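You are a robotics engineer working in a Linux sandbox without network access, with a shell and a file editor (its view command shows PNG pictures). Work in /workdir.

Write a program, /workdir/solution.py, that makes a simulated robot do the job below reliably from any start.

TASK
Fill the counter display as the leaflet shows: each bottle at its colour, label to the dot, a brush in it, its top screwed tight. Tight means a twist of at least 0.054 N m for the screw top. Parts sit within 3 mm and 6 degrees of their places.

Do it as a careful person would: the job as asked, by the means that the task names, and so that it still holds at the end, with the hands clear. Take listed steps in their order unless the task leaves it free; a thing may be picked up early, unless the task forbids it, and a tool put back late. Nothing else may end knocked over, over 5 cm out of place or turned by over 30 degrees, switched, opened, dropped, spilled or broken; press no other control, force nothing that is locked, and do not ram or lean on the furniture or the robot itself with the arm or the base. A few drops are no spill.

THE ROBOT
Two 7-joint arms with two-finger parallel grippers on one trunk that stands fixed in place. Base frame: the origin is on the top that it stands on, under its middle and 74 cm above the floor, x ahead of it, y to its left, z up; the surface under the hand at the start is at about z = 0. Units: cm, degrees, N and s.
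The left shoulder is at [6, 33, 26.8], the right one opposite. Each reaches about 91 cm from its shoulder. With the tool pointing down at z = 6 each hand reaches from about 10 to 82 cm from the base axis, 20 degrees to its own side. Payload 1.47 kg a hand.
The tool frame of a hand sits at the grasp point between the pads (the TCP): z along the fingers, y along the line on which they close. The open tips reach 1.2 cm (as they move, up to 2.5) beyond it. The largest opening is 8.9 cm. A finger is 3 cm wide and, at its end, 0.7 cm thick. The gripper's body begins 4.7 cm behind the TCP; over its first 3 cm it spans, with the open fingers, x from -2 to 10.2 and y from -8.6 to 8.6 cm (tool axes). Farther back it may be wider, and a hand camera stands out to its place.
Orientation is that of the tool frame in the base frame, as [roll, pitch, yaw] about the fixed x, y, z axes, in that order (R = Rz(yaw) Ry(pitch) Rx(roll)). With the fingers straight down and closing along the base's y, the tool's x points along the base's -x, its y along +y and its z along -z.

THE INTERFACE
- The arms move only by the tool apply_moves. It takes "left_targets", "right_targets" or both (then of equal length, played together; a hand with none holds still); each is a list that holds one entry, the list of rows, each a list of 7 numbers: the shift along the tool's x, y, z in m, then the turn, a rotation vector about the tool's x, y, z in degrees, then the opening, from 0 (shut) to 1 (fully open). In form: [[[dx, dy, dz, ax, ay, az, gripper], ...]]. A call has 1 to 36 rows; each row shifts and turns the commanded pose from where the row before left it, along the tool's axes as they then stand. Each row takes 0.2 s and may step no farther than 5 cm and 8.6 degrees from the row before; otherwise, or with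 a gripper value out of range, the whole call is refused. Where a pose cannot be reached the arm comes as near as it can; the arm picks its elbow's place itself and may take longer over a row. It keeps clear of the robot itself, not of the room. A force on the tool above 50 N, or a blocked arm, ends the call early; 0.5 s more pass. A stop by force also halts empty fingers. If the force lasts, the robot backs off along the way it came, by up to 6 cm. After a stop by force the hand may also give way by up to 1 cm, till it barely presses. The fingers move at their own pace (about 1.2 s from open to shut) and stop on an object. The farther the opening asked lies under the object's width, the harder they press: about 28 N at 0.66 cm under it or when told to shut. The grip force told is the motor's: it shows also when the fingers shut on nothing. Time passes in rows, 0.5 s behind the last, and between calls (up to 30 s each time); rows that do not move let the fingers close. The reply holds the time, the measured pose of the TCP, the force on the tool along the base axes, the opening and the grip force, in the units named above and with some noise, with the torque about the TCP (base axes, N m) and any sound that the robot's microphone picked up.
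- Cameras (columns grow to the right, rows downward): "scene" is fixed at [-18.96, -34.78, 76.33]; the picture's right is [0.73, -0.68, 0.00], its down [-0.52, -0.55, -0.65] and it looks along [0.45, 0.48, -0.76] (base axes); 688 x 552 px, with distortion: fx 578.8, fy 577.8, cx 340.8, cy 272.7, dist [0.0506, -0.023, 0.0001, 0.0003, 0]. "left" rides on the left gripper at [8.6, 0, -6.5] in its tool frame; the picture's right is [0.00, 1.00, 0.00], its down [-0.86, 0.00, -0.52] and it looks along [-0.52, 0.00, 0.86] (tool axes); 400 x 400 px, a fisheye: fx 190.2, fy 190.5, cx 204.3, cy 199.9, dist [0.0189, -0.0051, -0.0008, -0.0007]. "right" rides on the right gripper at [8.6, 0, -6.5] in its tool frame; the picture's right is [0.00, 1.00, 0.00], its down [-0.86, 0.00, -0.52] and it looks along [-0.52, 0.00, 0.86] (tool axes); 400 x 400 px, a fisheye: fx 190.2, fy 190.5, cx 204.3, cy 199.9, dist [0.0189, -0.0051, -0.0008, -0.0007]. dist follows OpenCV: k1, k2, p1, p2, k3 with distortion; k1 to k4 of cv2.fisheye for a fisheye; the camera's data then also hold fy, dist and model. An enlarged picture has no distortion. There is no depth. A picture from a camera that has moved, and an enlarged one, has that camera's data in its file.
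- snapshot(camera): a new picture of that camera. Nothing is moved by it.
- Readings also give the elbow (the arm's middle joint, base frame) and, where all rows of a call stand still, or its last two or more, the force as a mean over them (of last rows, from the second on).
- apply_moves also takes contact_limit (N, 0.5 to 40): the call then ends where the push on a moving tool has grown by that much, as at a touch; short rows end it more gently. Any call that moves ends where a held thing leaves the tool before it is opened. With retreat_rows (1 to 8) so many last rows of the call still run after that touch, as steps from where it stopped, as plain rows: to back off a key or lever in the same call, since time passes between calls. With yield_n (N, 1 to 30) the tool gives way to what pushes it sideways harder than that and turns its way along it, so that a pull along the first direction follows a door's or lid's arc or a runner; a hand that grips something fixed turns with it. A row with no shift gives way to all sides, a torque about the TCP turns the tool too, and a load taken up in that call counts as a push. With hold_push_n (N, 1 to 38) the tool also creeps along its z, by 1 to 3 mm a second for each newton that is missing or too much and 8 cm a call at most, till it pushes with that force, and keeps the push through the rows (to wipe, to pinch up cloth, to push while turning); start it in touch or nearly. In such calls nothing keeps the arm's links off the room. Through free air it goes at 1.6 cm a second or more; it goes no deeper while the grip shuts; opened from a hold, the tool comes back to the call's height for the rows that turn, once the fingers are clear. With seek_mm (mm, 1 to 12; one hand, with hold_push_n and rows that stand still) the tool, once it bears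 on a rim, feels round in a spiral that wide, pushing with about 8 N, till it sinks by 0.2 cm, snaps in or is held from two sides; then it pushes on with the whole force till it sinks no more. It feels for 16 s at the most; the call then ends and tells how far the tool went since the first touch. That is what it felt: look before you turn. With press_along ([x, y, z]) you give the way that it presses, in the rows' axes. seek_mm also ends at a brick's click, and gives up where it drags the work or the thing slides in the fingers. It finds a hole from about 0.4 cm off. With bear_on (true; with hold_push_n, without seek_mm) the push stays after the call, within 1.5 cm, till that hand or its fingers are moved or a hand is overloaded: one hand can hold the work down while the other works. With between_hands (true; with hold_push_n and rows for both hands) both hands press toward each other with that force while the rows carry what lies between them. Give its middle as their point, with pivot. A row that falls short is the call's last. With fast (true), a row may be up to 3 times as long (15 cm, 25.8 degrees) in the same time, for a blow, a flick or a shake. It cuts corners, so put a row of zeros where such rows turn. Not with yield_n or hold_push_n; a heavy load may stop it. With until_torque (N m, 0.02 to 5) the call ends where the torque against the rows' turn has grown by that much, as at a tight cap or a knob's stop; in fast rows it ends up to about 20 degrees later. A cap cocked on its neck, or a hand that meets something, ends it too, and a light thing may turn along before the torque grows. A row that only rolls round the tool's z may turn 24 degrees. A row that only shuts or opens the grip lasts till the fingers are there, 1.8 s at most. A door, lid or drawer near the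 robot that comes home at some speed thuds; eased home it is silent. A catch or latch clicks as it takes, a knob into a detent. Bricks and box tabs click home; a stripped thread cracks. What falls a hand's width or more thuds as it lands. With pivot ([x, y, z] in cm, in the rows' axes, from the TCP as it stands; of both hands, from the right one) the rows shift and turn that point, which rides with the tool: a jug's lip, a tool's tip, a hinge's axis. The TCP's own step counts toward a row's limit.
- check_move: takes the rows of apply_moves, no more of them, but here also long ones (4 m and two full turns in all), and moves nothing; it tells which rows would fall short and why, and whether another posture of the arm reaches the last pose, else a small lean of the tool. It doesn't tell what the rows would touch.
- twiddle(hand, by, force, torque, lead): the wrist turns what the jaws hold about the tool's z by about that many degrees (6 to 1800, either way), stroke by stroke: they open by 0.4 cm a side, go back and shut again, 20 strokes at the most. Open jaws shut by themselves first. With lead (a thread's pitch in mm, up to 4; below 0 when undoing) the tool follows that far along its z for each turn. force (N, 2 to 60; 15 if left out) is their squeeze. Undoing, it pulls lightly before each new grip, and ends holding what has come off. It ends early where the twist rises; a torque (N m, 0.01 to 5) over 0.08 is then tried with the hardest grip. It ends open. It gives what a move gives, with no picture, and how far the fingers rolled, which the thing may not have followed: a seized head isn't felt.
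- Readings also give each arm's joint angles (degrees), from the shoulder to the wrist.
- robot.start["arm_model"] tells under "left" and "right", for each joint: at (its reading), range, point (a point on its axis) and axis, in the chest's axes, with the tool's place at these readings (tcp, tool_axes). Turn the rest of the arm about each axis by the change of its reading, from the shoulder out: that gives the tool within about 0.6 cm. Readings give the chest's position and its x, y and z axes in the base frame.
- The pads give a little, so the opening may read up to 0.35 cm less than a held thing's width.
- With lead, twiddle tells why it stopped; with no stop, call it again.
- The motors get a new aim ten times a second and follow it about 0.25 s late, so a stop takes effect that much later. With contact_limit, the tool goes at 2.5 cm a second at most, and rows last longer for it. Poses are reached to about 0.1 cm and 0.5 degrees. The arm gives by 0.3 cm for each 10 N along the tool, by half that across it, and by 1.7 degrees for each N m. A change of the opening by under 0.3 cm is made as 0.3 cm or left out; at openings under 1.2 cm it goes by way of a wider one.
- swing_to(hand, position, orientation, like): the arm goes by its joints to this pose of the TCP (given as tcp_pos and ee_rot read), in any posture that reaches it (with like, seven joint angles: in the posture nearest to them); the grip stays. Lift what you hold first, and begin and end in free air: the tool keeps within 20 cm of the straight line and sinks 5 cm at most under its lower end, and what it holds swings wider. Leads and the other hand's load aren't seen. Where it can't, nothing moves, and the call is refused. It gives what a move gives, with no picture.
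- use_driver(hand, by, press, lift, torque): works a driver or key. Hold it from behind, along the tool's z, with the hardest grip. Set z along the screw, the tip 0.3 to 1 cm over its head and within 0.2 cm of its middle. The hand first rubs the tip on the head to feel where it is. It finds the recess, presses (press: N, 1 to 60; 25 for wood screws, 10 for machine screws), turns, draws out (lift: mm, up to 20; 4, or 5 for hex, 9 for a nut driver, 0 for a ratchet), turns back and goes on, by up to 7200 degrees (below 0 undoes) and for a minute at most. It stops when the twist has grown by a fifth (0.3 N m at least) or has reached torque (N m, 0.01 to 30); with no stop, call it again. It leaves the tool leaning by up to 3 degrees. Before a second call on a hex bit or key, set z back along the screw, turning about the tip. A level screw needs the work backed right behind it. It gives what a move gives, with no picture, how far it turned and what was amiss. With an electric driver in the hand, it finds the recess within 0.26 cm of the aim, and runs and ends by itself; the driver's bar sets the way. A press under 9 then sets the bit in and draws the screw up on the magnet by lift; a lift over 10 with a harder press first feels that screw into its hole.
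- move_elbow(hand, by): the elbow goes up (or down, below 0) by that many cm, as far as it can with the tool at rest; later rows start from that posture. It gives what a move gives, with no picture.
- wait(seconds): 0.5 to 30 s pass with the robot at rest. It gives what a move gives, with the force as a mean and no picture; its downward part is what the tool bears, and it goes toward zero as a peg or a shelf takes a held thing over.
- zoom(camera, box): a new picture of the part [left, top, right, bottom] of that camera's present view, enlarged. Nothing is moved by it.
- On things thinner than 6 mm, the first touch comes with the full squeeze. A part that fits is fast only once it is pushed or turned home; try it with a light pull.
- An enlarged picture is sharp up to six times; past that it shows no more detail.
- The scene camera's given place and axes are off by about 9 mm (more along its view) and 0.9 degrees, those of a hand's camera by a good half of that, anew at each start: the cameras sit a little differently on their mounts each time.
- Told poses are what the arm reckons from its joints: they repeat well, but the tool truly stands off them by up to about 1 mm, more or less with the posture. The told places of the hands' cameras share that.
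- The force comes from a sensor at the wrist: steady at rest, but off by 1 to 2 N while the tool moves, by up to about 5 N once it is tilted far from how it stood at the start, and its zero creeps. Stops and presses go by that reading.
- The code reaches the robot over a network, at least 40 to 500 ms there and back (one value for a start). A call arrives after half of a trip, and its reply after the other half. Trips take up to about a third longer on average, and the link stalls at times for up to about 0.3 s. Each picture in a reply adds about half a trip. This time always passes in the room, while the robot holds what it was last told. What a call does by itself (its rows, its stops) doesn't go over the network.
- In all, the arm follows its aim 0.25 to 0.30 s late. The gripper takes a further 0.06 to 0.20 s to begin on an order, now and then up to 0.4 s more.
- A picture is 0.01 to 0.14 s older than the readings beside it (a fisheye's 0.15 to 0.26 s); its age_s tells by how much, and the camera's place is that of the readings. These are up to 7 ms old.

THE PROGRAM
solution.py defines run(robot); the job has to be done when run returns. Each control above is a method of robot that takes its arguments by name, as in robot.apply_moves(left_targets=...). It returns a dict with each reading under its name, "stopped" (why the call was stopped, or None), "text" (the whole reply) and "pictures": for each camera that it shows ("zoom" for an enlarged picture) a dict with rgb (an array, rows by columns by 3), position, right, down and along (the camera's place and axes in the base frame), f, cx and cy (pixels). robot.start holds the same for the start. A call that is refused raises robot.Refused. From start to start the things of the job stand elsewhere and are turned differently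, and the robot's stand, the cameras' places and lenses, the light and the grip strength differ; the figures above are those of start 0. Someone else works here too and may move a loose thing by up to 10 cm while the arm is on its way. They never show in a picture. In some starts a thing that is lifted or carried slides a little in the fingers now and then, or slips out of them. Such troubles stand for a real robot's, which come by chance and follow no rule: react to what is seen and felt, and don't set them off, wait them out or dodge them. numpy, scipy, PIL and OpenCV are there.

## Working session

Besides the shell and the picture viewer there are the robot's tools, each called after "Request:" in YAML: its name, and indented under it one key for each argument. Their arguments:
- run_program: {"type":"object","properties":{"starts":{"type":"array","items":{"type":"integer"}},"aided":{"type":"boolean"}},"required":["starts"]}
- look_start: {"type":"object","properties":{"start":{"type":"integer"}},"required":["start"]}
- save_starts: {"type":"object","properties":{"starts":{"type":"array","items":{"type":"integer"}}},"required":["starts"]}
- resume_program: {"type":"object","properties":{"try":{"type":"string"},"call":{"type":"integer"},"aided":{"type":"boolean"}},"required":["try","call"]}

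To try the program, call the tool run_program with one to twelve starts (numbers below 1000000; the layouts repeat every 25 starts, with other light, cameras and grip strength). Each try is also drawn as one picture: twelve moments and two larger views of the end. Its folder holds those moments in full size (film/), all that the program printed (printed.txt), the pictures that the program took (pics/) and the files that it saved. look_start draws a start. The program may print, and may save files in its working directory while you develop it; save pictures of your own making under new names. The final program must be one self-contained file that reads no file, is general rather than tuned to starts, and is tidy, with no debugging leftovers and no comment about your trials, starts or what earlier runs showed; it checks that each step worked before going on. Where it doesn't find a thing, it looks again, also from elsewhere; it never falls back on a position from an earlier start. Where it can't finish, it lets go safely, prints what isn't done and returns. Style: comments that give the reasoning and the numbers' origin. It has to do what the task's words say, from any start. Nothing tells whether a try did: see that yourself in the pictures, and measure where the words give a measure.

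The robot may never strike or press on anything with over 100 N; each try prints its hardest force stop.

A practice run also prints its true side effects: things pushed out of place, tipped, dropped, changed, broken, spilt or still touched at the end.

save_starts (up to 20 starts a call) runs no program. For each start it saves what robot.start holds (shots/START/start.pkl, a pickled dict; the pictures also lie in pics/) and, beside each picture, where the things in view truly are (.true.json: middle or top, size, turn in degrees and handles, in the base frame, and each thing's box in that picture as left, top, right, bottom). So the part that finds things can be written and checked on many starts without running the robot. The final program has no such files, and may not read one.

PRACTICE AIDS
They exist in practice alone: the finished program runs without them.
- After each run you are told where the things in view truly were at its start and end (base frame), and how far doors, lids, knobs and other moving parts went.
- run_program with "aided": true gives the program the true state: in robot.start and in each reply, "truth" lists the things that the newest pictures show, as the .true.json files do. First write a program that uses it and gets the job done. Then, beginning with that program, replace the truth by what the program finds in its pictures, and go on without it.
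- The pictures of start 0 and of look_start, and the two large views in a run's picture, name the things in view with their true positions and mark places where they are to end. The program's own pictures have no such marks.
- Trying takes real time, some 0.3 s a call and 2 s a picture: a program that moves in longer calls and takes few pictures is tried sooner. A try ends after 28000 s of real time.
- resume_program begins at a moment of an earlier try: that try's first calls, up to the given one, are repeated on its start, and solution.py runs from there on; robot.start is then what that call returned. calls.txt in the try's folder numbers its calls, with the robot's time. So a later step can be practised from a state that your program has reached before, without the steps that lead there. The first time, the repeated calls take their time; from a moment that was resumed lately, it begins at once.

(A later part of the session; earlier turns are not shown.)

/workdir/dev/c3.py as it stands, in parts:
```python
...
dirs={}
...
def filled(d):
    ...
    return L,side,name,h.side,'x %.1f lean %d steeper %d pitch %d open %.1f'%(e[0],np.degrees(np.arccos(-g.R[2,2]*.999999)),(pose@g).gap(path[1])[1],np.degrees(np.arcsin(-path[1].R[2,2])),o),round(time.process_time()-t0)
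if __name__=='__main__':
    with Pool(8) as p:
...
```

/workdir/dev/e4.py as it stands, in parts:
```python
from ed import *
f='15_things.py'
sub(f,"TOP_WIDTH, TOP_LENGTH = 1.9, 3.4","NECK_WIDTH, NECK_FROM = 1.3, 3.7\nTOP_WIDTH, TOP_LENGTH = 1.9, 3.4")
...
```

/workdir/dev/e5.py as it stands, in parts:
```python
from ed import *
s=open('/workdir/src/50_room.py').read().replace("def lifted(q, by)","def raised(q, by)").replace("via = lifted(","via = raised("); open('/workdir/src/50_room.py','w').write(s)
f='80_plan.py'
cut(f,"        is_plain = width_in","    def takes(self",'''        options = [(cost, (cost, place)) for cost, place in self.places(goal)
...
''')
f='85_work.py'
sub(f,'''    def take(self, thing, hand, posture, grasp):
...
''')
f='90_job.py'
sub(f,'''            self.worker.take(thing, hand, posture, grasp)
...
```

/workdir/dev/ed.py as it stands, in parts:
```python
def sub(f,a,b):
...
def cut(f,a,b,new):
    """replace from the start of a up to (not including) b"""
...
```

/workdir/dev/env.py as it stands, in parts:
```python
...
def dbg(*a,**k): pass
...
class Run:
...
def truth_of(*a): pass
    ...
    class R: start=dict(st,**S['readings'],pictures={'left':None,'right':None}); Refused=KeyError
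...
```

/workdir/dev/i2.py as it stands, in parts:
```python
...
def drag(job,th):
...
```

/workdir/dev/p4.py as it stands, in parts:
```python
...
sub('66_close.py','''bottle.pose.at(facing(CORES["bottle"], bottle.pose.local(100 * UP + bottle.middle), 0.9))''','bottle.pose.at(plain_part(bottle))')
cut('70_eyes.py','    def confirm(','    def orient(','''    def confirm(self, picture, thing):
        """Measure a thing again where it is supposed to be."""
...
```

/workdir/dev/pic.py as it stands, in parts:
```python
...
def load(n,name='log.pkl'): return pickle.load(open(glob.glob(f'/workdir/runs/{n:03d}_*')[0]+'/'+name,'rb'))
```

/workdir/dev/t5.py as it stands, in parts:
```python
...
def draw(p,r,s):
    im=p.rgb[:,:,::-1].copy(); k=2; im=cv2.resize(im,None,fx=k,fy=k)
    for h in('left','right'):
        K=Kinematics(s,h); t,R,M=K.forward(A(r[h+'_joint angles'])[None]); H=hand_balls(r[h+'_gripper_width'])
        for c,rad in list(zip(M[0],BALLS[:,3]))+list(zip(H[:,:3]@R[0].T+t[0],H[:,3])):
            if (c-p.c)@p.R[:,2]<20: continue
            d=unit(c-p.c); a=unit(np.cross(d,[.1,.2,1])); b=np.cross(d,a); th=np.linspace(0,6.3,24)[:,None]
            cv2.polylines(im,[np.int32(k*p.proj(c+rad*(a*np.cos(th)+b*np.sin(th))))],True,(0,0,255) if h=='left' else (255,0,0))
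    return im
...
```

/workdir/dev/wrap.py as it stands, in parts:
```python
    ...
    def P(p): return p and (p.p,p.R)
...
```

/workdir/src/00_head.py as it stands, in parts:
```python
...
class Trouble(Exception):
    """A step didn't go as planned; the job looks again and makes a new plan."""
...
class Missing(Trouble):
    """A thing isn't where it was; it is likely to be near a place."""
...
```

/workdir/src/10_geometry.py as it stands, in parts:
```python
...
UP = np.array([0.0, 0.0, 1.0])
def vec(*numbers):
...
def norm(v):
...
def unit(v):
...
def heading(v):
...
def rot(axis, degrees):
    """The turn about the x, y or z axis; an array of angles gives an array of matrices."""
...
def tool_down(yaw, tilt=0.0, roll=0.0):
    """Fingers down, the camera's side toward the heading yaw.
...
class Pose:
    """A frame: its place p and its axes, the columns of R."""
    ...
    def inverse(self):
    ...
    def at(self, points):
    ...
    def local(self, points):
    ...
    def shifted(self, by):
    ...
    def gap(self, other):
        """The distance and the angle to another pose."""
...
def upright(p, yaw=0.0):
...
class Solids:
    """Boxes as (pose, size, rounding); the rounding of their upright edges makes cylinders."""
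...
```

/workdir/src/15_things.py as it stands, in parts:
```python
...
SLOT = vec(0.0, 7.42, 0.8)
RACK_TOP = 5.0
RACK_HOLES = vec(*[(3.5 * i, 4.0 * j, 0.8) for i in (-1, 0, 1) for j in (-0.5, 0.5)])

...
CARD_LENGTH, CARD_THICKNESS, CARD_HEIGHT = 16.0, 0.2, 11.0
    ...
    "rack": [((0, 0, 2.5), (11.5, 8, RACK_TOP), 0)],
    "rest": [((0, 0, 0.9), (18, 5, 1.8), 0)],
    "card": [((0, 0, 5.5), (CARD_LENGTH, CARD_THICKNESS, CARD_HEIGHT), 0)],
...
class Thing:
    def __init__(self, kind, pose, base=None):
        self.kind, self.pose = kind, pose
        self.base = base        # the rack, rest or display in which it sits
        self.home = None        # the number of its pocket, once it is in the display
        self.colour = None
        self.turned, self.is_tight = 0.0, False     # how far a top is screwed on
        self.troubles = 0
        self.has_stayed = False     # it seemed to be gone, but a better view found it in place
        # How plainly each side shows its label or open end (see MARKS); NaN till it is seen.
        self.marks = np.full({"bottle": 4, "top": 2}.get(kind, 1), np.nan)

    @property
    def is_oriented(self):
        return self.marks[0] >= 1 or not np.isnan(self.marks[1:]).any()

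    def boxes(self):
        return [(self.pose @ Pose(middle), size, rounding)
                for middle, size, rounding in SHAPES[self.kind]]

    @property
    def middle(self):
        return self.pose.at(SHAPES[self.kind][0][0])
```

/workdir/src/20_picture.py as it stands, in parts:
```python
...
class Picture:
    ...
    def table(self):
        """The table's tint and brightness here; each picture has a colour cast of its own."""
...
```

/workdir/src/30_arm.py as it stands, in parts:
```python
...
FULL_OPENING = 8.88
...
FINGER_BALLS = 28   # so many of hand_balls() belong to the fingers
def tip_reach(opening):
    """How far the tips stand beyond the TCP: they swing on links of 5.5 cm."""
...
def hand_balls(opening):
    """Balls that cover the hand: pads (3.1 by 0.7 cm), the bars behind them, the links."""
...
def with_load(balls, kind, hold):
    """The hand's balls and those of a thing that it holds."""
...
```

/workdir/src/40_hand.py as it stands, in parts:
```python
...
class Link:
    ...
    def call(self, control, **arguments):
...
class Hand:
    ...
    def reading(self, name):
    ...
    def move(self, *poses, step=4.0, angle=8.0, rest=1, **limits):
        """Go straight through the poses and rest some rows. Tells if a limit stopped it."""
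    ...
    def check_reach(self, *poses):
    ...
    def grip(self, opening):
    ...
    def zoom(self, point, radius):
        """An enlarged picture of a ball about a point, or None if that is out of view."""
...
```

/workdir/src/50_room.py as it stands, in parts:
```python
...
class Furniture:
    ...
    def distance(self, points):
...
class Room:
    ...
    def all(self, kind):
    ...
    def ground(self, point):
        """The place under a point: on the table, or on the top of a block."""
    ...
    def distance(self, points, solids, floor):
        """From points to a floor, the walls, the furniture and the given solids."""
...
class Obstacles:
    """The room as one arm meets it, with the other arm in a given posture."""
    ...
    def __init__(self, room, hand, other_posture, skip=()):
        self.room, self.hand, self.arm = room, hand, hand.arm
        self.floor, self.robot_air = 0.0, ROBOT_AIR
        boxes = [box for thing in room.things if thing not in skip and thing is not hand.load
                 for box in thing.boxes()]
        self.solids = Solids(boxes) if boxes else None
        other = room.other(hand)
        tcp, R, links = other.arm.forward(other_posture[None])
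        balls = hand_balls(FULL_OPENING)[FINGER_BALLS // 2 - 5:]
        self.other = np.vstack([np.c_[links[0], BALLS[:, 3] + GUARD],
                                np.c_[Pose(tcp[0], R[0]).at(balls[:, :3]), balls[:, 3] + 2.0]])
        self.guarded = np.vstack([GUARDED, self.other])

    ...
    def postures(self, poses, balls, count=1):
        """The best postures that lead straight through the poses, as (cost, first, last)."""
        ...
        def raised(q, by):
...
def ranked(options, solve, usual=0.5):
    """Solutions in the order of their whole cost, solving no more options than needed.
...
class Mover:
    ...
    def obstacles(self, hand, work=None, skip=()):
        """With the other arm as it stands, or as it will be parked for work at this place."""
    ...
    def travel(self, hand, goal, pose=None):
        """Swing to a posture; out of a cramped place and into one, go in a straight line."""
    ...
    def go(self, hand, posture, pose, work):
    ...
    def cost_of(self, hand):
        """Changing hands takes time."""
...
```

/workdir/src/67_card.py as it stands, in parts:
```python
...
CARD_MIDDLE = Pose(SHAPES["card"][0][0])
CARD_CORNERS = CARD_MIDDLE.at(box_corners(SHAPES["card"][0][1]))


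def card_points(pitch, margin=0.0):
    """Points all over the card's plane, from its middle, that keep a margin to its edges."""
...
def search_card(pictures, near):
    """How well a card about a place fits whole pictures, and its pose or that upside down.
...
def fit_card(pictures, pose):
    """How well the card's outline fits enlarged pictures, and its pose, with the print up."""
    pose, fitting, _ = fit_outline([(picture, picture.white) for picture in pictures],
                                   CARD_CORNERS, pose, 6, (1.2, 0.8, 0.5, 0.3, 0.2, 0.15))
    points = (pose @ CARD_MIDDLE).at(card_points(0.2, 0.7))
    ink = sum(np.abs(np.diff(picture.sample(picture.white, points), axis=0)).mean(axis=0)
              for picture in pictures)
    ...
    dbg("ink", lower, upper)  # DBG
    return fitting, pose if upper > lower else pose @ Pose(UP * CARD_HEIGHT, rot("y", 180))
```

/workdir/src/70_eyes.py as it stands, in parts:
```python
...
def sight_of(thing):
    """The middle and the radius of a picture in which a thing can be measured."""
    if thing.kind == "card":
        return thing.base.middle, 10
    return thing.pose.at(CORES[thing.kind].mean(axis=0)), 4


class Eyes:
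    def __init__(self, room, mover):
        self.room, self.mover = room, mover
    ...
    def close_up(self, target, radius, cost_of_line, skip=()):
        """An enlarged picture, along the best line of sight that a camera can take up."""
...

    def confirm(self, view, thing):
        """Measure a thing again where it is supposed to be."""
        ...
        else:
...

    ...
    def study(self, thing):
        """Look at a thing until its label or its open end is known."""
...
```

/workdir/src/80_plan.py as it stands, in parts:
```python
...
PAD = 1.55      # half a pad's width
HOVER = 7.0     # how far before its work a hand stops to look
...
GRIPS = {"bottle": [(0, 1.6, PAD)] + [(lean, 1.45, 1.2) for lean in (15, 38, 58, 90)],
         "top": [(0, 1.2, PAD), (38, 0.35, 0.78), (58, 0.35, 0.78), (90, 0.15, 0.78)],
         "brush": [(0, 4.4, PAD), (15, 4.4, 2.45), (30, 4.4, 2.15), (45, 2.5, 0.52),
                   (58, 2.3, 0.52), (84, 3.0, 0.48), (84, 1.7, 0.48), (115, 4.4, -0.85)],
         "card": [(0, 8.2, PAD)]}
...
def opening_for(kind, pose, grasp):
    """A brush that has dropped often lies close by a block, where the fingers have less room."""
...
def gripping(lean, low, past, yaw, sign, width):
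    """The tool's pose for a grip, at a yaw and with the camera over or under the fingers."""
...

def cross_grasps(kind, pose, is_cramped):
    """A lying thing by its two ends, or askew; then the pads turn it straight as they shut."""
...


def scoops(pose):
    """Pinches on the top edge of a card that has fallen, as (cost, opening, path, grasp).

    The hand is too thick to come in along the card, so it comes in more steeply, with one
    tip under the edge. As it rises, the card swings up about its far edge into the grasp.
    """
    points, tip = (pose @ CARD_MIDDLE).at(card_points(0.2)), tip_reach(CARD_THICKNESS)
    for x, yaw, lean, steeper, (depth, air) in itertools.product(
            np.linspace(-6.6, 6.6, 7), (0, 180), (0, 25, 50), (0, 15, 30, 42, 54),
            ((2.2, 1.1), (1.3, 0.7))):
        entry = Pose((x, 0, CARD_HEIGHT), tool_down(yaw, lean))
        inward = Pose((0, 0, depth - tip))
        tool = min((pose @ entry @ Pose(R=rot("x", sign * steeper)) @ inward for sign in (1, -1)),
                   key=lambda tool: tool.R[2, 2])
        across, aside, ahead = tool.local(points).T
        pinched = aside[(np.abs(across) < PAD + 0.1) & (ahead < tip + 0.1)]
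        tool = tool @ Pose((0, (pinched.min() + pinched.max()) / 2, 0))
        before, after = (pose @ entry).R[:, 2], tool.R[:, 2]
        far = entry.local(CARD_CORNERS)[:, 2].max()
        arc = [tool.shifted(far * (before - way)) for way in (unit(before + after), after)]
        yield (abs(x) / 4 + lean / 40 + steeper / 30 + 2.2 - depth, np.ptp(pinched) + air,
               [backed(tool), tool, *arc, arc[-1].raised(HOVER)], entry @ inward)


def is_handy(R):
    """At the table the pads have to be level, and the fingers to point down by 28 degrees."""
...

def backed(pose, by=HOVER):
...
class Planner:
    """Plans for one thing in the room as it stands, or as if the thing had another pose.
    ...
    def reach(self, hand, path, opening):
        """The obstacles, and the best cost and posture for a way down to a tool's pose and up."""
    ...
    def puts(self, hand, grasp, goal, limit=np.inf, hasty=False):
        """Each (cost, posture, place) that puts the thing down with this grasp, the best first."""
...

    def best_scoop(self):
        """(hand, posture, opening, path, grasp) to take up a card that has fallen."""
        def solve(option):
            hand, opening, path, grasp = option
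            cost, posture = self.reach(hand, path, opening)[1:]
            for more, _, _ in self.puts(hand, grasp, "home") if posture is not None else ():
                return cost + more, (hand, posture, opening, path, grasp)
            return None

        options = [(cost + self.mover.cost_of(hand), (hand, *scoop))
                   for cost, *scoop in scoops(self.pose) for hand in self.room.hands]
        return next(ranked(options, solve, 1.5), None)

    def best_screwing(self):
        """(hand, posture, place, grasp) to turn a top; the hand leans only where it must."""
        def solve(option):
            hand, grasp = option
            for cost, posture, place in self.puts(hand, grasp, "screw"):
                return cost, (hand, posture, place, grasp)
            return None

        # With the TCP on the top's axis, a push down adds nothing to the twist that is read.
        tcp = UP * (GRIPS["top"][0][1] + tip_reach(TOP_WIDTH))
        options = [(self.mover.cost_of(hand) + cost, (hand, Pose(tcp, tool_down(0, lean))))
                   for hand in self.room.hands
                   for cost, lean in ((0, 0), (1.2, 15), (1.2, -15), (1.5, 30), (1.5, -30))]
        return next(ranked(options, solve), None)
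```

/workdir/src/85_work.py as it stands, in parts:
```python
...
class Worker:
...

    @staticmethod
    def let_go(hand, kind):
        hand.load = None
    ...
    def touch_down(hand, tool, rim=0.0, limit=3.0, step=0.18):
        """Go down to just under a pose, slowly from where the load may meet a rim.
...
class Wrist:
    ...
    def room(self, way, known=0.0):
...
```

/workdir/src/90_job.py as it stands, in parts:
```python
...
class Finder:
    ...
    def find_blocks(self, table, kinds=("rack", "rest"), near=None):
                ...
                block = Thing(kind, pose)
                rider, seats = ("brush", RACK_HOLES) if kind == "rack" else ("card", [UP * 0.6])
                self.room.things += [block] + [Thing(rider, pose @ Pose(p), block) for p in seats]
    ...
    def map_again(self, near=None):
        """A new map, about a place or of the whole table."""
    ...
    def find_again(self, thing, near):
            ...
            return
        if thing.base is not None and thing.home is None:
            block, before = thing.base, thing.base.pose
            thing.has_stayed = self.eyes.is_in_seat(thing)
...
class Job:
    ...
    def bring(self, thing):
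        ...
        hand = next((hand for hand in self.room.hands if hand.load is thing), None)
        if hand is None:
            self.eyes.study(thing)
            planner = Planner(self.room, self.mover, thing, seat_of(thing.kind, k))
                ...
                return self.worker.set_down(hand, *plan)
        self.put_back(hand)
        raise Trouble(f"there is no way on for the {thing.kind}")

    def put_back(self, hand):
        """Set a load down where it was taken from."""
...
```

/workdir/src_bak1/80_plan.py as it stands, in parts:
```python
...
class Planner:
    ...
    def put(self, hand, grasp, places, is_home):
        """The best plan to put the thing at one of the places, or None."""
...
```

```bash
cd /workdir/dev; grep -n "END_FOR_END" ../src/*.py; python3 - <<'EOF'
from ed import *
cut('80_plan.py','def scoops(pose):','def is_handy(R):','''def scoops(pose):
    """Pinches on a long edge of a card that has fallen, as (cost, opening, path, grasp).

    The hand is too thick to come in along the card, so it comes in more steeply, with one
    tip under the edge. As it rises, the card swings up about its far edge into the grasp.
    """
    points, tip = (pose @ CARD_MIDDLE).at(card_points(0.2)), tip_reach(CARD_THICKNESS)
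    for edge, x, yaw, lean, steeper, (depth, air) in itertools.product(
            (Pose(), UPSIDE_DOWN), np.linspace(-6.6, 6.6, 7), (0, 180), (0, 25),
            (0, 15, 30, 42, 54), ((2.2, 1.1), (1.3, 0.7))):
        entry = edge @ Pose((x, 0, CARD_HEIGHT), tool_down(yaw, lean))
        inward = Pose((0, 0, depth - tip))
        tool = min((pose @ entry @ Pose(R=rot("x", sign * steeper)) @ inward for sign in (1, -1)),
                   key=lambda tool: tool.R[2, 2])
        across, aside, ahead = tool.local(points).T
        pinched = aside[(np.abs(across) < PAD + 0.1) & (ahead < tip + 0.1)]
        tool = tool @ Pose((0, (pinched.min() + pinched.max()) / 2, 0))
        before, after = (pose @ entry).R[:, 2], tool.R[:, 2]
        far = entry.local(CARD_CORNERS)[:, 2].max()
        arc = [tool.shifted(far * (before - way)) for way in (unit(before + after), after)]
        yield (abs(x) / 4 + lean / 40 + steeper / 30 + 2.2 - depth, np.ptp(pinched) + air,
               [backed(tool), tool, *arc, arc[-1].raised(HOVER)], entry @ inward)


''')
sub('67_card.py','pose @ Pose(UP * CARD_HEIGHT, rot("y", 180))','pose @ UPSIDE_DOWN')
sub('67_card.py','''[0][1]))
''','''[0][1]))
UPSIDE_DOWN = Pose(UP * CARD_HEIGHT, rot("y", 180))
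''')
cut('80_plan.py','    def best_scoop(self):','    def best_screwing(self):','''    def best_scoop(self):
        """(hand, posture, opening, path, grasp) to take up a card that has fallen."""
        def solve(option):
            hand, opening, path, grasp = option
            cost, posture = self.reach(hand, path, opening)[1:]
            if posture is None:
                return None
            # Its own way home saves passing it to the other hand.
            onward = [more + cost for extra, holder, each in (
                (0, hand, grasp), *((2, self.room.other(hand), each) for each in CARD_GRASPS))
                for more in [extra + put[0] for put in self.puts(holder, each, "home")]]
            return (min(onward), (hand, posture, opening, path, grasp)) if onward else None

        options = [(cost + self.mover.cost_of(hand), (hand, *scoop))
                   for cost, *scoop in scoops(self.pose) for hand in self.room.hands]
        return next(ranked(options, solve, 1.5), None)

    def best_drag(self):
        """(hand, posture, start, end) to slide a card by its low edge up onto its rest.

        Once its middle is over the rest, it tips level and its edges stand out in the air.
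        """
        def solve(option):
            hand, start, end = option
            cost, posture = self.reach(hand, [start.raised(HOVER), start, end], 0.0)[1:]
            return None if posture is None else (cost, (hand, posture, start, end))

        middle, normal = self.thing.middle, self.pose.R[:, 1]
        uphill = unit(normal * (1, 1, 0) * -normal[2])
        onto = [way for way in np.arange(0, 10, 0.2)
                if self.room.ground(middle + way * uphill)[2] == REST_TOP]
        points = (self.pose @ CARD_MIDDLE).at(card_points(0.2)).reshape(-1, 3)
        points = points[np.abs((points - middle) @ np.cross(UP, uphill)) < 0.2]
        edge = points[points[:, 2].argmin()]
        if not onto or edge[2] > 1.0:
            return None
        options = []
        for inside, lean, sign in itertools.product((0.6, 2.0), (0, 20, 40), (1, -1)):
            tip = gripping(lean, 0.3 * inside + 0.4, 2 * PAD * np.cos(np.radians(lean)),
                           heading(-sign * uphill), sign, 0.0)
            start = tip.shifted(edge + inside * uphill)
            options += [(inside + lean / 40, (hand, start, start.shifted((onto[0] + 2) * uphill)))
                        for hand in self.room.hands]
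        return next(ranked(options, solve), None)

    def best_hand_over(self, giver):
        """(posture, pose) for the giver, and (posture, grasp) for the other hand.

        The hands meet high between the shoulders, with the card's top toward the taker.
        """
        def solve(option):
            place, grasp = option
            pose, tool = place @ giver.hold.inverse(), place @ grasp
            for cost, posture, _ in self.mover.obstacles(giver, place.p).postures(
                    [pose, backed(pose)], self.mover.balls(giver)):
                for more, other, _ in Obstacles(self.room, taker, posture, [self.thing]).postures(
                        [backed(tool), tool], hand_balls(opening_for("card", place, grasp))):
                    return cost + more, (posture, pose, other, grasp)
            return None

        taker = self.room.other(giver)
        side = np.sign(taker.arm.shoulder[1])
        options = [(0.0, (Pose((x, 0, 36), rot("x", -side * lean) @ rot("z", roll))
                          @ CARD_MIDDLE.inverse(), grasp))
                   for grasp in CARD_GRASPS if any(self.puts(taker, grasp, "home"))
                   for x in (30, 38) for lean in (90, 65) for roll in range(0, 360, 45)]
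        return next(ranked(options, solve, 3.0), None)

''')
sub('80_plan.py','''def cross_grasps(''','''CARD_GRASPS = [gripping(*GRIPS["card"][0], yaw, 1, CARD_THICKNESS) for yaw in (0, 180)]


def cross_grasps(''')
sub('15_things.py','''RACK_TOP = 5.0
''','''RACK_TOP, REST_TOP = 5.0, 1.8
CARD_SEAT = vec(0.0, 0.0, 0.6)      # the floor of the rest's slot
''')
sub('15_things.py','(18, 5, 1.8)','(18, 5, REST_TOP)')
sub('90_job.py','("card", [UP * 0.6])','("card", [CARD_SEAT])')
sub('15_things.py','''    def boxes(self):''','''    @property
    def is_fallen_card(self):
        return self.kind == "card" and self.pose.R[2, 2] < 0.99

    def boxes(self):''')
sub('50_room.py','''        balls = hand_balls(FULL_OPENING)[FINGER_BALLS // 2 - 5:]
''','''        balls = hand_balls(FULL_OPENING)[FINGER_BALLS // 2 - 5:]
        if other.load is not None and other.load not in skip:
            balls = with_load(balls, other.load.kind, other.hold)
''')
sub('70_eyes.py','''    def confirm(self, view, thing):''','''    def examine_card(self, card, near):
        """Look for the card in the whole pictures; if it has fallen there, note its pose."""
        score, pose = search_card(self.survey, near)
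        dbg("card search", score, (pose @ CARD_MIDDLE).p)  # DBG
        if score < 0.25:    # a fallen card scores 0.4 or more
            return
        before, card.pose = card.pose, pose
        pictures = [self.close_up(card.middle, 13, from_above),
                    self.close_up(card.middle, 13, lambda line: 8 * abs(line[2] - 0.7) + line[0])]
        fitting, card.pose = fit_card([picture for picture in pictures if picture], pose)
        dbg("card fit", fitting, card.middle, card.pose.R[2, 2], truth_of("card", card.middle))  # DBG
        if fitting < 0.7 or not card.is_fallen_card:
            card.pose = before
        elif card.pose.R[:, 0] @ before.R[:, 0] < 0:    # its two faces look alike
            card.pose = card.pose @ upright((0, 0, 0), 180)

    def confirm(self, view, thing):''')
sub('90_job.py','''        if thing.base is not None and thing.home is None:
            block''','''        if thing.kind == "card":
            self.map_again(near)
            self.eyes.examine_card(thing, near)
            if thing.is_fallen_card:
                return
        if thing.base is not None and thing.home is None:
            block''')
sub('85_work.py','''    @staticmethod
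    def let_go(hand, kind):''','''    def drag(self, card, hand, posture, start, end):
        """Press lightly on a card and slide it along; the tips grip it better than the table."""
        hand.grip(0.0)
        self.mover.go(hand, posture, start.raised(HOVER), card.middle)
        hand.move(start.raised(HOVER), rest=0)
        hand.check_reach(start, end)
        if self.touch_down(hand, start.raised(-0.8), limit=2) > -0.4:
            dbg("drag from", hand.pose.p - start.p, hand.reading("wrist_force"))  # DBG
            hand.move(hand.aim.shifted(end.p - start.p), step=0.15, hold_push_n=3,
                      press_along=(-UP @ start.R).tolist())
            dbg("drag to", hand.pose.p - end.p, hand.reading("wrist_force"))  # DBG
            hand.move(hand.aim.shifted(1.5 * unit(start.p - end.p) + UP), step=0.3, rest=0)
        hand.move(hand.aim.raised(HOVER), rest=0)
        raise Missing(card, card.middle)

    def scoop(self, card, hand, posture, opening, path, grasp):
        """Pinch a fallen card by a raised edge and swing it up."""
        over, tool, *up = path
        hand.grip(opening)
        self.mover.go(hand, posture, over, card.middle)
        hand.move(over, rest=0)
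        hand.check_reach(tool, *up)
        hand.move(backed(tool, 3.5), rest=0)
        if not hand.move(tool, step=0.4, contact_limit=4):
            hand.zoom(hand.pose.at((0, 0, 2)), 6)  # DBG
            hand.grip(0.0)
        dbg("scooped", hand.opening, tool.local(hand.pose.p), hand.reading("wrist_force"), hand.reading("ft_torque"))  # DBG
        if hand.asked > 0 or hand.opening < CARD_THICKNESS / 2:
            hand.grip(opening)
            hand.move(over, rest=0)
            hand.failed_postures.append(posture)
            raise Missing(card, card.middle)
        hand.load, hand.hold, hand.width = card, grasp.inverse(), CARD_THICKNESS
        card.pose = card.base.pose @ Pose(CARD_SEAT)    # where it goes if it is put back
        hand.move(*up, step=0.8, rest=0)
        dbg("  up", hand.opening, hand.reading("wrist_force")); hand.zoom(hand.pose.at((0, 0, 6)), 9); hand.link.call("snapshot", camera="scene"); dbg("  truth", truth_of("card", (hand.pose @ hand.hold @ CARD_MIDDLE).p))  # DBG

    def hand_over(self, giver, posture, pose, taker_posture, grasp):
        """Pass the card to the other hand, which takes it by the middle of its top edge."""
        card, seat, taker = giver.load, giver.load.pose, self.room.other(giver)
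        tool = pose @ giver.hold @ grasp
        self.mover.go(giver, posture, pose, tool.p)
        giver.move(pose, rest=0)
        taker.grip(opening_for("card", seat, grasp))
        self.mover.travel(taker, taker_posture, backed(tool))
        card.pose = pose @ giver.hold
        try:
            self.grasp(taker, card, tool)
        finally:
            card.pose = seat
        self.let_go(giver, "card")

    @staticmethod
    def let_go(hand, kind):''')
sub('90_job.py','''        if hand is None:
            self.eyes.study(thing)''','''        if hand is None and thing.is_fallen_card:
            return self.take_up(thing)
        if hand is None:
            self.eyes.study(thing)''')
sub('90_job.py','''        self.put_back(hand)
        raise Trouble(f"there is no way on for the {thing.kind}")
''','''        plan = thing.kind == "card" and planner.best_hand_over(hand)
        if plan:
            dbg("HAND OVER", plan[0].round(), plan[1].p, plan[2].round())  # DBG
            return self.worker.hand_over(hand, *plan)
        self.put_back(hand)
        raise Trouble(f"there is no way on for the {thing.kind}")

    def take_up(self, card):
        """A fallen card is pinched where an edge is raised; else an edge is raised first."""
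        planner = Planner(self.room, self.mover, card, SLOT)
        plan = planner.best_scoop()
        if plan:
            dbg("SCOOP", plan[0].side, plan[1].round(), plan[2], plan[4].p, "pitch", np.degrees(np.arcsin(-plan[3][1].R[2, 2])), "steeper", (card.pose @ plan[4]).gap(plan[3][1])[1])  # DBG
            return self.worker.scoop(card, *plan)
        plan = planner.best_drag()
        if plan:
            dbg("DRAG", plan[0].side, plan[1].round(), plan[2].p, plan[3].p, plan[2].R[2, 2])  # DBG
            return self.worker.drag(card, *plan)
        raise Missing(card, card.middle)
''')
EOF
cat > c5.py <<'EOF'
from env import *
import c3
from multiprocessing import Pool
def desc(plan,pose):
    if not plan: return None
    h,q,o,path,g=plan; e=g.at((0,0,1.15))
    return h.side+' x %.1f z %.1f steeper %d pitch %d open %.1f'%(e[0],e[2],(pose@g).gap(path[1])[1],np.degrees(np.arcsin(-path[1].R[2,2])),o)
def one(a):
    L,side=a; job=c3.filled(c3.dirs[L]); room=job.room; card=room.all('card')[0]; rest=card.base
    s=side*np.sign(rest.pose.R[0,1]); name='B'; t0=time.process_time(); out=[]
    others=Solids([b for t in room.things if t not in(card,rest) for b in t.boxes()])
    for tilt in range(0,103,2):
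        pose=rest.pose@Pose((0,0,1.9+max(0,2.5*np.tan(np.radians(max(tilt-90,0))))),rot('x',-s*tilt)); pts=(pose@CARD_MIDDLE).at(card_points(.5)).reshape(-1,3)
        if min(others.distance(pts).min(),room.furniture.distance(pts).min()+2.5)<.1: name='A%d'%tilt; break
    card.pose=pose; P=Planner(room,job.mover,card,SLOT); plan=P.best_scoop(); out.append(desc(plan,pose))
    if not plan:
        d=P.best_drag(); out.append(d and 'drag %s %.1f lean %d'%(d[0].side,norm(d[2].p-d[3].p),np.degrees(np.arccos(-d[2].R[2,2]*.99999))))
        card.pose=pose=rest.pose@Pose((0,-s*5,1.9),rot('x',-s*90)); P=Planner(room,job.mover,card,SLOT); plan=P.best_scoop(); out.append(desc(plan,pose))
    if plan and not any(P.puts(plan[0],plan[4],'home')):
        h=plan[0]; h.load,h.hold=card,plan[4].inverse(); h.link.readings[h.side+'_gripper_width']=.2; ho=P.best_hand_over(h); out.append(ho and ('HO',ho[0].round(),ho[2].round()))
    return L,side,name,*out,round(time.process_time()-t0)
if __name__=='__main__':
    with Pool(2) as p:
        for r in p.imap(one,[(L,s) for s in (1,-1) for L in sorted(c3.dirs)]): print(*r)
EOF
OMP_NUM_THREADS=1 OPENBLAS_NUM_THREADS=1 timeout 560 python3 c5.py
```

```text
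../src/66_close.py:164:END_FOR_END = Pose((0, 0, TOP_LENGTH), rot("y", 180))
../src/66_close.py:170:         "top": ([Pose(), END_FOR_END], Pose((0, 0, 0), rot("x", 180)), hollow)}
../src/80_plan.py:64:        for each in (grasp, END_FOR_END @ grasp)[:1 + (kind == "top")]:
0 1 B None None left x 4.4 z 0.0 steeper 54 pitch 54 open 2.5 ('HO', array([-22., -32.,  22., 156.,  98.,  99., -36.]), array([  1., -41., -11., 164.,  80.,  92., -33.])) 6
1 1 B None None None 5
2 1 B None drag right 5.0 lean 40 right x 4.4 z 0.0 steeper 54 pitch 54 open 2.5 ('HO', array([-22., -32.,  22., 156.,  98.,  99., -36.]), array([  1., -41., -11., 164.,  80.,  92., -33.])) 6
3 1 B None drag right 5.0 lean 20 None 5
4 1 B None None right x 0.0 z 0.0 steeper 42 pitch 42 open 1.9 ('HO', array([ -1., -41.,   5., 164.,  94.,  89., 147.]), array([  1., -41., -11., 164.,  80.,  92., -33.])) 7
5 1 B None drag left 5.0 lean 40 None 5
6 1 B None drag left 5.0 lean 20 left x -6.6 z 0.0 steeper 54 pitch 54 open 2.5 ('HO', array([ -48.,  -46.,   48.,  168.,  108.,  120., -132.]), array([   1.,  -41.,  -11.,  164.,   80.,   92., -123.])) 5
7 1 B None None left x -2.2 z 0.0 steeper 54 pitch 54 open 2.5 ('HO', array([-37., -59.,  32., 169., 107., 118., -25.]), array([  1., -41., -11., 164.,  80.,  92., -33.])) 5
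8 1 B None None left x -2.2 z 0.0 steeper 54 pitch 54 open 2.5 ('HO', array([-37., -59.,  32., 169., 107., 118., -25.]), array([  1., -41., -11., 163.,  80.,  92., -33.])) 6
9 1 B None None right x -4.4 z 0.0 steeper 42 pitch 42 open 1.9 ('HO', array([ -37.,  -64.,   29.,  168.,  108.,  120., -152.]), array([  1., -41., -11., 164.,  80.,  92.,  12.])) 6
10 1 B None drag left 5.0 lean 20 left x 0.0 z 0.0 steeper 42 pitch 42 open 1.9 ('HO', array([ -1., -41.,   5., 164.,  94.,  89., -33.]), array([  1., -41., -11., 164.,  80.,  92., -33.])) 7
11 1 B None drag left 5.0 lean 40 left x 0.0 z 0.0 steeper 54 pitch 54 open 2.5 ('HO', array([ -1., -41.,   5., 164.,  94.,  90., -33.]), array([  1., -41., -11., 163.,  80.,  92., -33.])) 6
12 1 B None drag right 5.0 lean 20 right x 6.6 z 0.0 steeper 54 pitch 54 open 2.5 ('HO', array([-26., -27.,  26., 152.,  97.,  99., -37.]), array([  1., -41., -11., 164.,  80.,  92., -33.])) 6
13 1 B None drag left 5.0 lean 20 None 6
14 1 B None drag right 5.0 lean 20 left x 4.4 z 0.0 steeper 54 pitch 54 open 2.5 ('HO', array([-22., -32.,  22., 156.,  98.,  99., -36.]), array([  1., -41., -11., 164.,  80.,  92., -33.])) 6
15 1 B None None None 6
16 1 B None drag right 5.0 lean 40 right x 4.4 z 0.0 steeper 54 pitch 54 open 2.5 ('HO', array([-22., -32.,  22., 156.,  98.,  99., -36.]), array([  1., -41., -11., 163.,  80.,  92., -33.])) 6
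17 1 B None drag left 5.0 lean 40 left x 0.0 z 0.0 steeper 42 pitch 42 open 1.9 ('HO', array([ -1., -41.,   5., 164.,  94.,  89., -33.]), array([  1., -41., -11., 164.,  80.,  92., -33.])) 8
18 1 B None drag left 5.0 lean 20 left x -4.4 z 0.0 steeper 54 pitch 54 open 2.5 ('HO', array([ -46.,  -50.,   44.,  168.,  108.,  120., -127.]), array([   1.,  -41.,  -11.,  164.,   80.,   92., -123.])) 6
19 1 B None drag left 5.0 lean 40 None 6
20 1 B None drag left 5.0 lean 40 left x 4.4 z 0.0 steeper 42 pitch 42 open 1.9 ('HO', array([ 51., -38., -38., 156.,  82.,  62., -36.]), array([  1., -41., -11., 164.,  80.,  92., -33.])) 6
21 1 B None None right x 0.0 z 0.0 steeper 54 pitch 54 open 2.5 ('HO', array([ -1., -41.,   5., 164.,  94.,  89., 147.]), array([  1., -41., -11., 164.,  80.,  92., -33.])) 8
22 1 B None None None 6
23 1 B None None left x 6.6 z 0.0 steeper 54 pitch 54 open 2.5 ('HO', array([-26., -27.,  26., 152.,  97.,  99., -37.]), array([  1., -41., -11., 164.,  80.,  92., -33.])) 7
24 1 B None None None 6
0 -1 A72 left x 6.6 z 10.1 steeper 14 pitch 33 open 1.7 2
1 -1 A66 left x -2.2 z 10.1 steeper 54 pitch 78 open 4.2 4
2 -1 A88 right x 6.6 z 11.0 steeper 42 pitch 43 open 2.3 3
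3 -1 A72 None None None 6
4 -1 B None drag right 5.0 lean 0 right x 0.0 z 11.0 steeper 42 pitch 42 open 1.9 6
5 -1 A62 left x 6.6 z 10.1 steeper 42 pitch 70 open 3.1 5
6 -1 A72 left x -4.4 z 10.1 steeper 54 pitch 72 open 4.2 3
7 -1 A66 left x -2.2 z 10.1 steeper 14 pitch 39 open 1.7 1
8 -1 A72 left x 0.0 z 10.1 steeper 54 pitch 72 open 4.2 2
9 -1 B None drag left 5.0 lean 0 left x -6.6 z 11.0 steeper 42 pitch 42 open 1.9 7
10 -1 B None drag right 5.0 lean 0 left x 0.0 z 11.0 steeper 54 pitch 54 open 2.5 7
11 -1 A88 left x 4.4 z 11.0 steeper 54 pitch 55 open 3.2 3
12 -1 A58 right x -0.4 z 10.2 steeper 0 pitch 28 open 1.1 4
13 -1 A66 left x 4.8 z 10.2 steeper 54 pitch 72 open 4.8 2
14 -1 A68 left x 6.6 z 10.1 steeper 29 pitch 52 open 2.4 2
15 -1 A66 right x 6.6 z 11.0 steeper 0 pitch 21 open 0.7 3
16 -1 A66 right x 4.4 z 10.1 steeper 0 pitch 24 open 1.1 1
17 -1 B None drag left 5.0 lean 0 left x 0.0 z 11.0 steeper 42 pitch 42 open 1.9 6
18 -1 A72 left x -4.4 z 10.1 steeper 42 pitch 59 open 3.1 5
19 -1 A72 left x 0.0 z 10.1 steeper 53 pitch 72 open 4.2 1
20 -1 B None drag left 5.0 lean 0 left x 4.4 z 11.0 steeper 54 pitch 54 open 2.5 6
21 -1 B None drag left 5.0 lean 0 right x -2.2 z 11.0 steeper 54 pitch 54 open 2.5 9
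22 -1 B None drag left 5.0 lean 0 None 6
23 -1 B None drag right 5.0 lean 20 left x 6.6 z 11.0 steeper 54 pitch 54 open 2.5 7
24 -1 A72 right x -2.6 z 10.2 steeper 54 pitch 69 open 4.8 5
```

```bash
cd /workdir; ls; ls dev | head -100; wc -l src/*.py; cat dev/cd1.py; cat dev/cd2.py; cat dev/few.py; cat dev/full.py
```

```text
dev
pics
runs
shots
solution.py
src
src_bak1
src_bak2
src_bak3
src_bak4
src_bak5
src_bak6
src_bak7
src_bak8
src_bak9
start0
view
build.py
c1.py
c2.py
c3.py
c4.py
c5.py
cd1.py
cd2.py
drop0.py
drop1.py
drop2.py
e1.py
e10.py
e11.py
e12.py
e13.py
e14.py
e15.py
e2.py
e3.py
e4.py
e5.py
e6.py
e7.py
e8.py
e9.py
ed.py
env.py
f2.py
f3.py
f4.py
feas.py
few.py
final_043.py
fix13_left.pkl
fix13_right.pkl
full.py
g1.py
g2.py
g3.py
h1.py
h2.py
h3.py
h4.py
i1.py
i2.py
j1.py
j1am.py
keep.pkl
kin0.py
last.py
lint.py
mont.py
p1.py
p2.py
p3.py
p4.py
pic.py
pics.py
probes.pkl
r1.py
r2.py
s1.py
t1.py
t10.py
t11.py
t12.py
t13.py
t14.py
t15.py
t16.py
t17.py
t18.py
t19.py
t2.py
t20.py
t21.py
t3.py
t4.py
t5.py
t6.py
t7.py
t8.py
t9.py
tr.sh
troubles.sh
u1.py
u2.py
u3.py
u4.py
u5.py
u6.py
u7.py
u8.py
u9.py
v1.py
v2.py
v3.py
v4.py
v5.py
    42 src/00_head.py
   150 src/10_geometry.py
    76 src/15_things.py
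   130 src/20_picture.py
   110 src/25_fitting.py
   158 src/30_arm.py
   145 src/40_hand.py
   480 src/50_room.py
    75 src/60_display.py
    61 src/65_map.py
   206 src/66_close.py
    54 src/67_card.py
   273 src/70_eyes.py
   414 src/80_plan.py
   426 src/85_work.py
   303 src/90_job.py
  3103 total

# only the card: it is let go somewhere on its way, then looked at
def _let(hand):
    at=(hand.pose@hand.hold).p; asked=hand.asked; thing=hand.load
    hand.load=None; hand.grip(0.7); hand.link.call('wait',seconds=1); hand.grip(asked); hand.load=thing; dbg('DROP',at); _S['drop']=None; _S['dropped']=True; hand.check_load()
_take=Worker.take
def take(self,thing,hand,*a):
    rng=_S.setdefault('rng',np.random.default_rng(int(abs(self.room.all('display')[0].pose.p[0]*1e4))))
    _take(self,thing,hand,*a); _S['drop']=None
    if hand.load is not None and thing.kind=='card' and not _S.get('dropped'):
        if rng.random()<_S.get('plift',.6):
            hand.move(hand.aim.shifted(vec(*rng.normal(0,.2,2),-rng.uniform(0,6)))); _let(hand)
        else: _S['drop']=(hand,rng.uniform(.15,.8))
Worker.take=take
_swing=Hand.swing
def swing(self,posture,pose=None):
    if _S.get('drop') and _S['drop'][0] is self and self.load is not None:
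        _swing(self,self.posture+_S['drop'][1]*(posture-self.posture)); _let(self)
    _swing(self,posture,pose)
Hand.swing=swing

def do(self):
    self.finder.look_round(); dump(self,'seen'); card=self.room.all('card')[0]
    for i in range(3):
        try: self.bring(card); break
        except Missing as m:
            near=m.near
            if _S.get('dropped'): break
    dump(self,'dropped')
    c=_truth('header card',vec(0,0,0)); near=near*(1,1,0)+UP*3
    self.room.things.remove(card)
    for x,y in ((0,0),(-10,12),(-10,-12),(8,0)): self.eyes.overview(near[0]+x,near[1]+y)
    c=_truth('header card',vec(0,0,0)); dbg('CARD',c); m=vec(*c['centre'])
    self.eyes.close_up(m,14,from_above); self.eyes.close_up(m,14,lambda v: abs(v[2]-.64)*8+abs(v[0])*2)
Job.do=do; Job.withdraw=lambda self:None

def _few(**counts):
    def do(self):
        self.finder.look_round(); dump(self,'seen'); _S['few']=True; _S['job']=self
        for kind,n in counts.items():
            if kind=='top' and _S.get('upright_first'):
                for t in self.room.all('top'): t.troubles=-1*t.pose.is_upright
            STEPS[kind]=n; self.step(kind)
    Job.do=do
def _truth(name,near):
    T=[t for t in _S['truth'] or [] if t['name']==name]
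    return min(T,key=lambda t:norm(vec(*t['centre'])-near),default=None)
def report(job):
    D=_truth('counter display',vec(0,0,0))
    if not D: return
    P=upright(vec(*D['centre'])*(1,1,0),D['yaw']); d=job.room.all('display')[0].pose
    if abs(wrap(P.yaw-d.yaw))>90: P=P@upright((0,0,0),180)
    P=P@Pose((0,-3.3,0))
    for name,y in (('square bottle',3.2),('bottle brush insert',3.2),('screw top',3.2),('header card',7.42)):
        out=[]
        for t in _S['truth']:
            c=P.local(t['centre'])
            if t['name']==name and abs(c[0])<16 and -2<c[1]<9: out.append('(%.1f %.1f z%.1f y%d t%d)'%((c[0]%5-2.5) if y<5 else c[0],c[1]-y,c[2],wrap(t['yaw']-D['yaw']),t['tilt']))
        dbg('REPORT',name,*out)
_wd=Job.withdraw
def wd(self):
    _wd(self); d=self.room.all('display')[0]
    self.eyes.close_up(d.pose.at((0,3,5)),17,lambda v: abs(v[2]-.64)*4+3+3*v@d.pose.R[:,1],self.room.things)
    report(self); _wd(self)
Job.withdraw=wd
```

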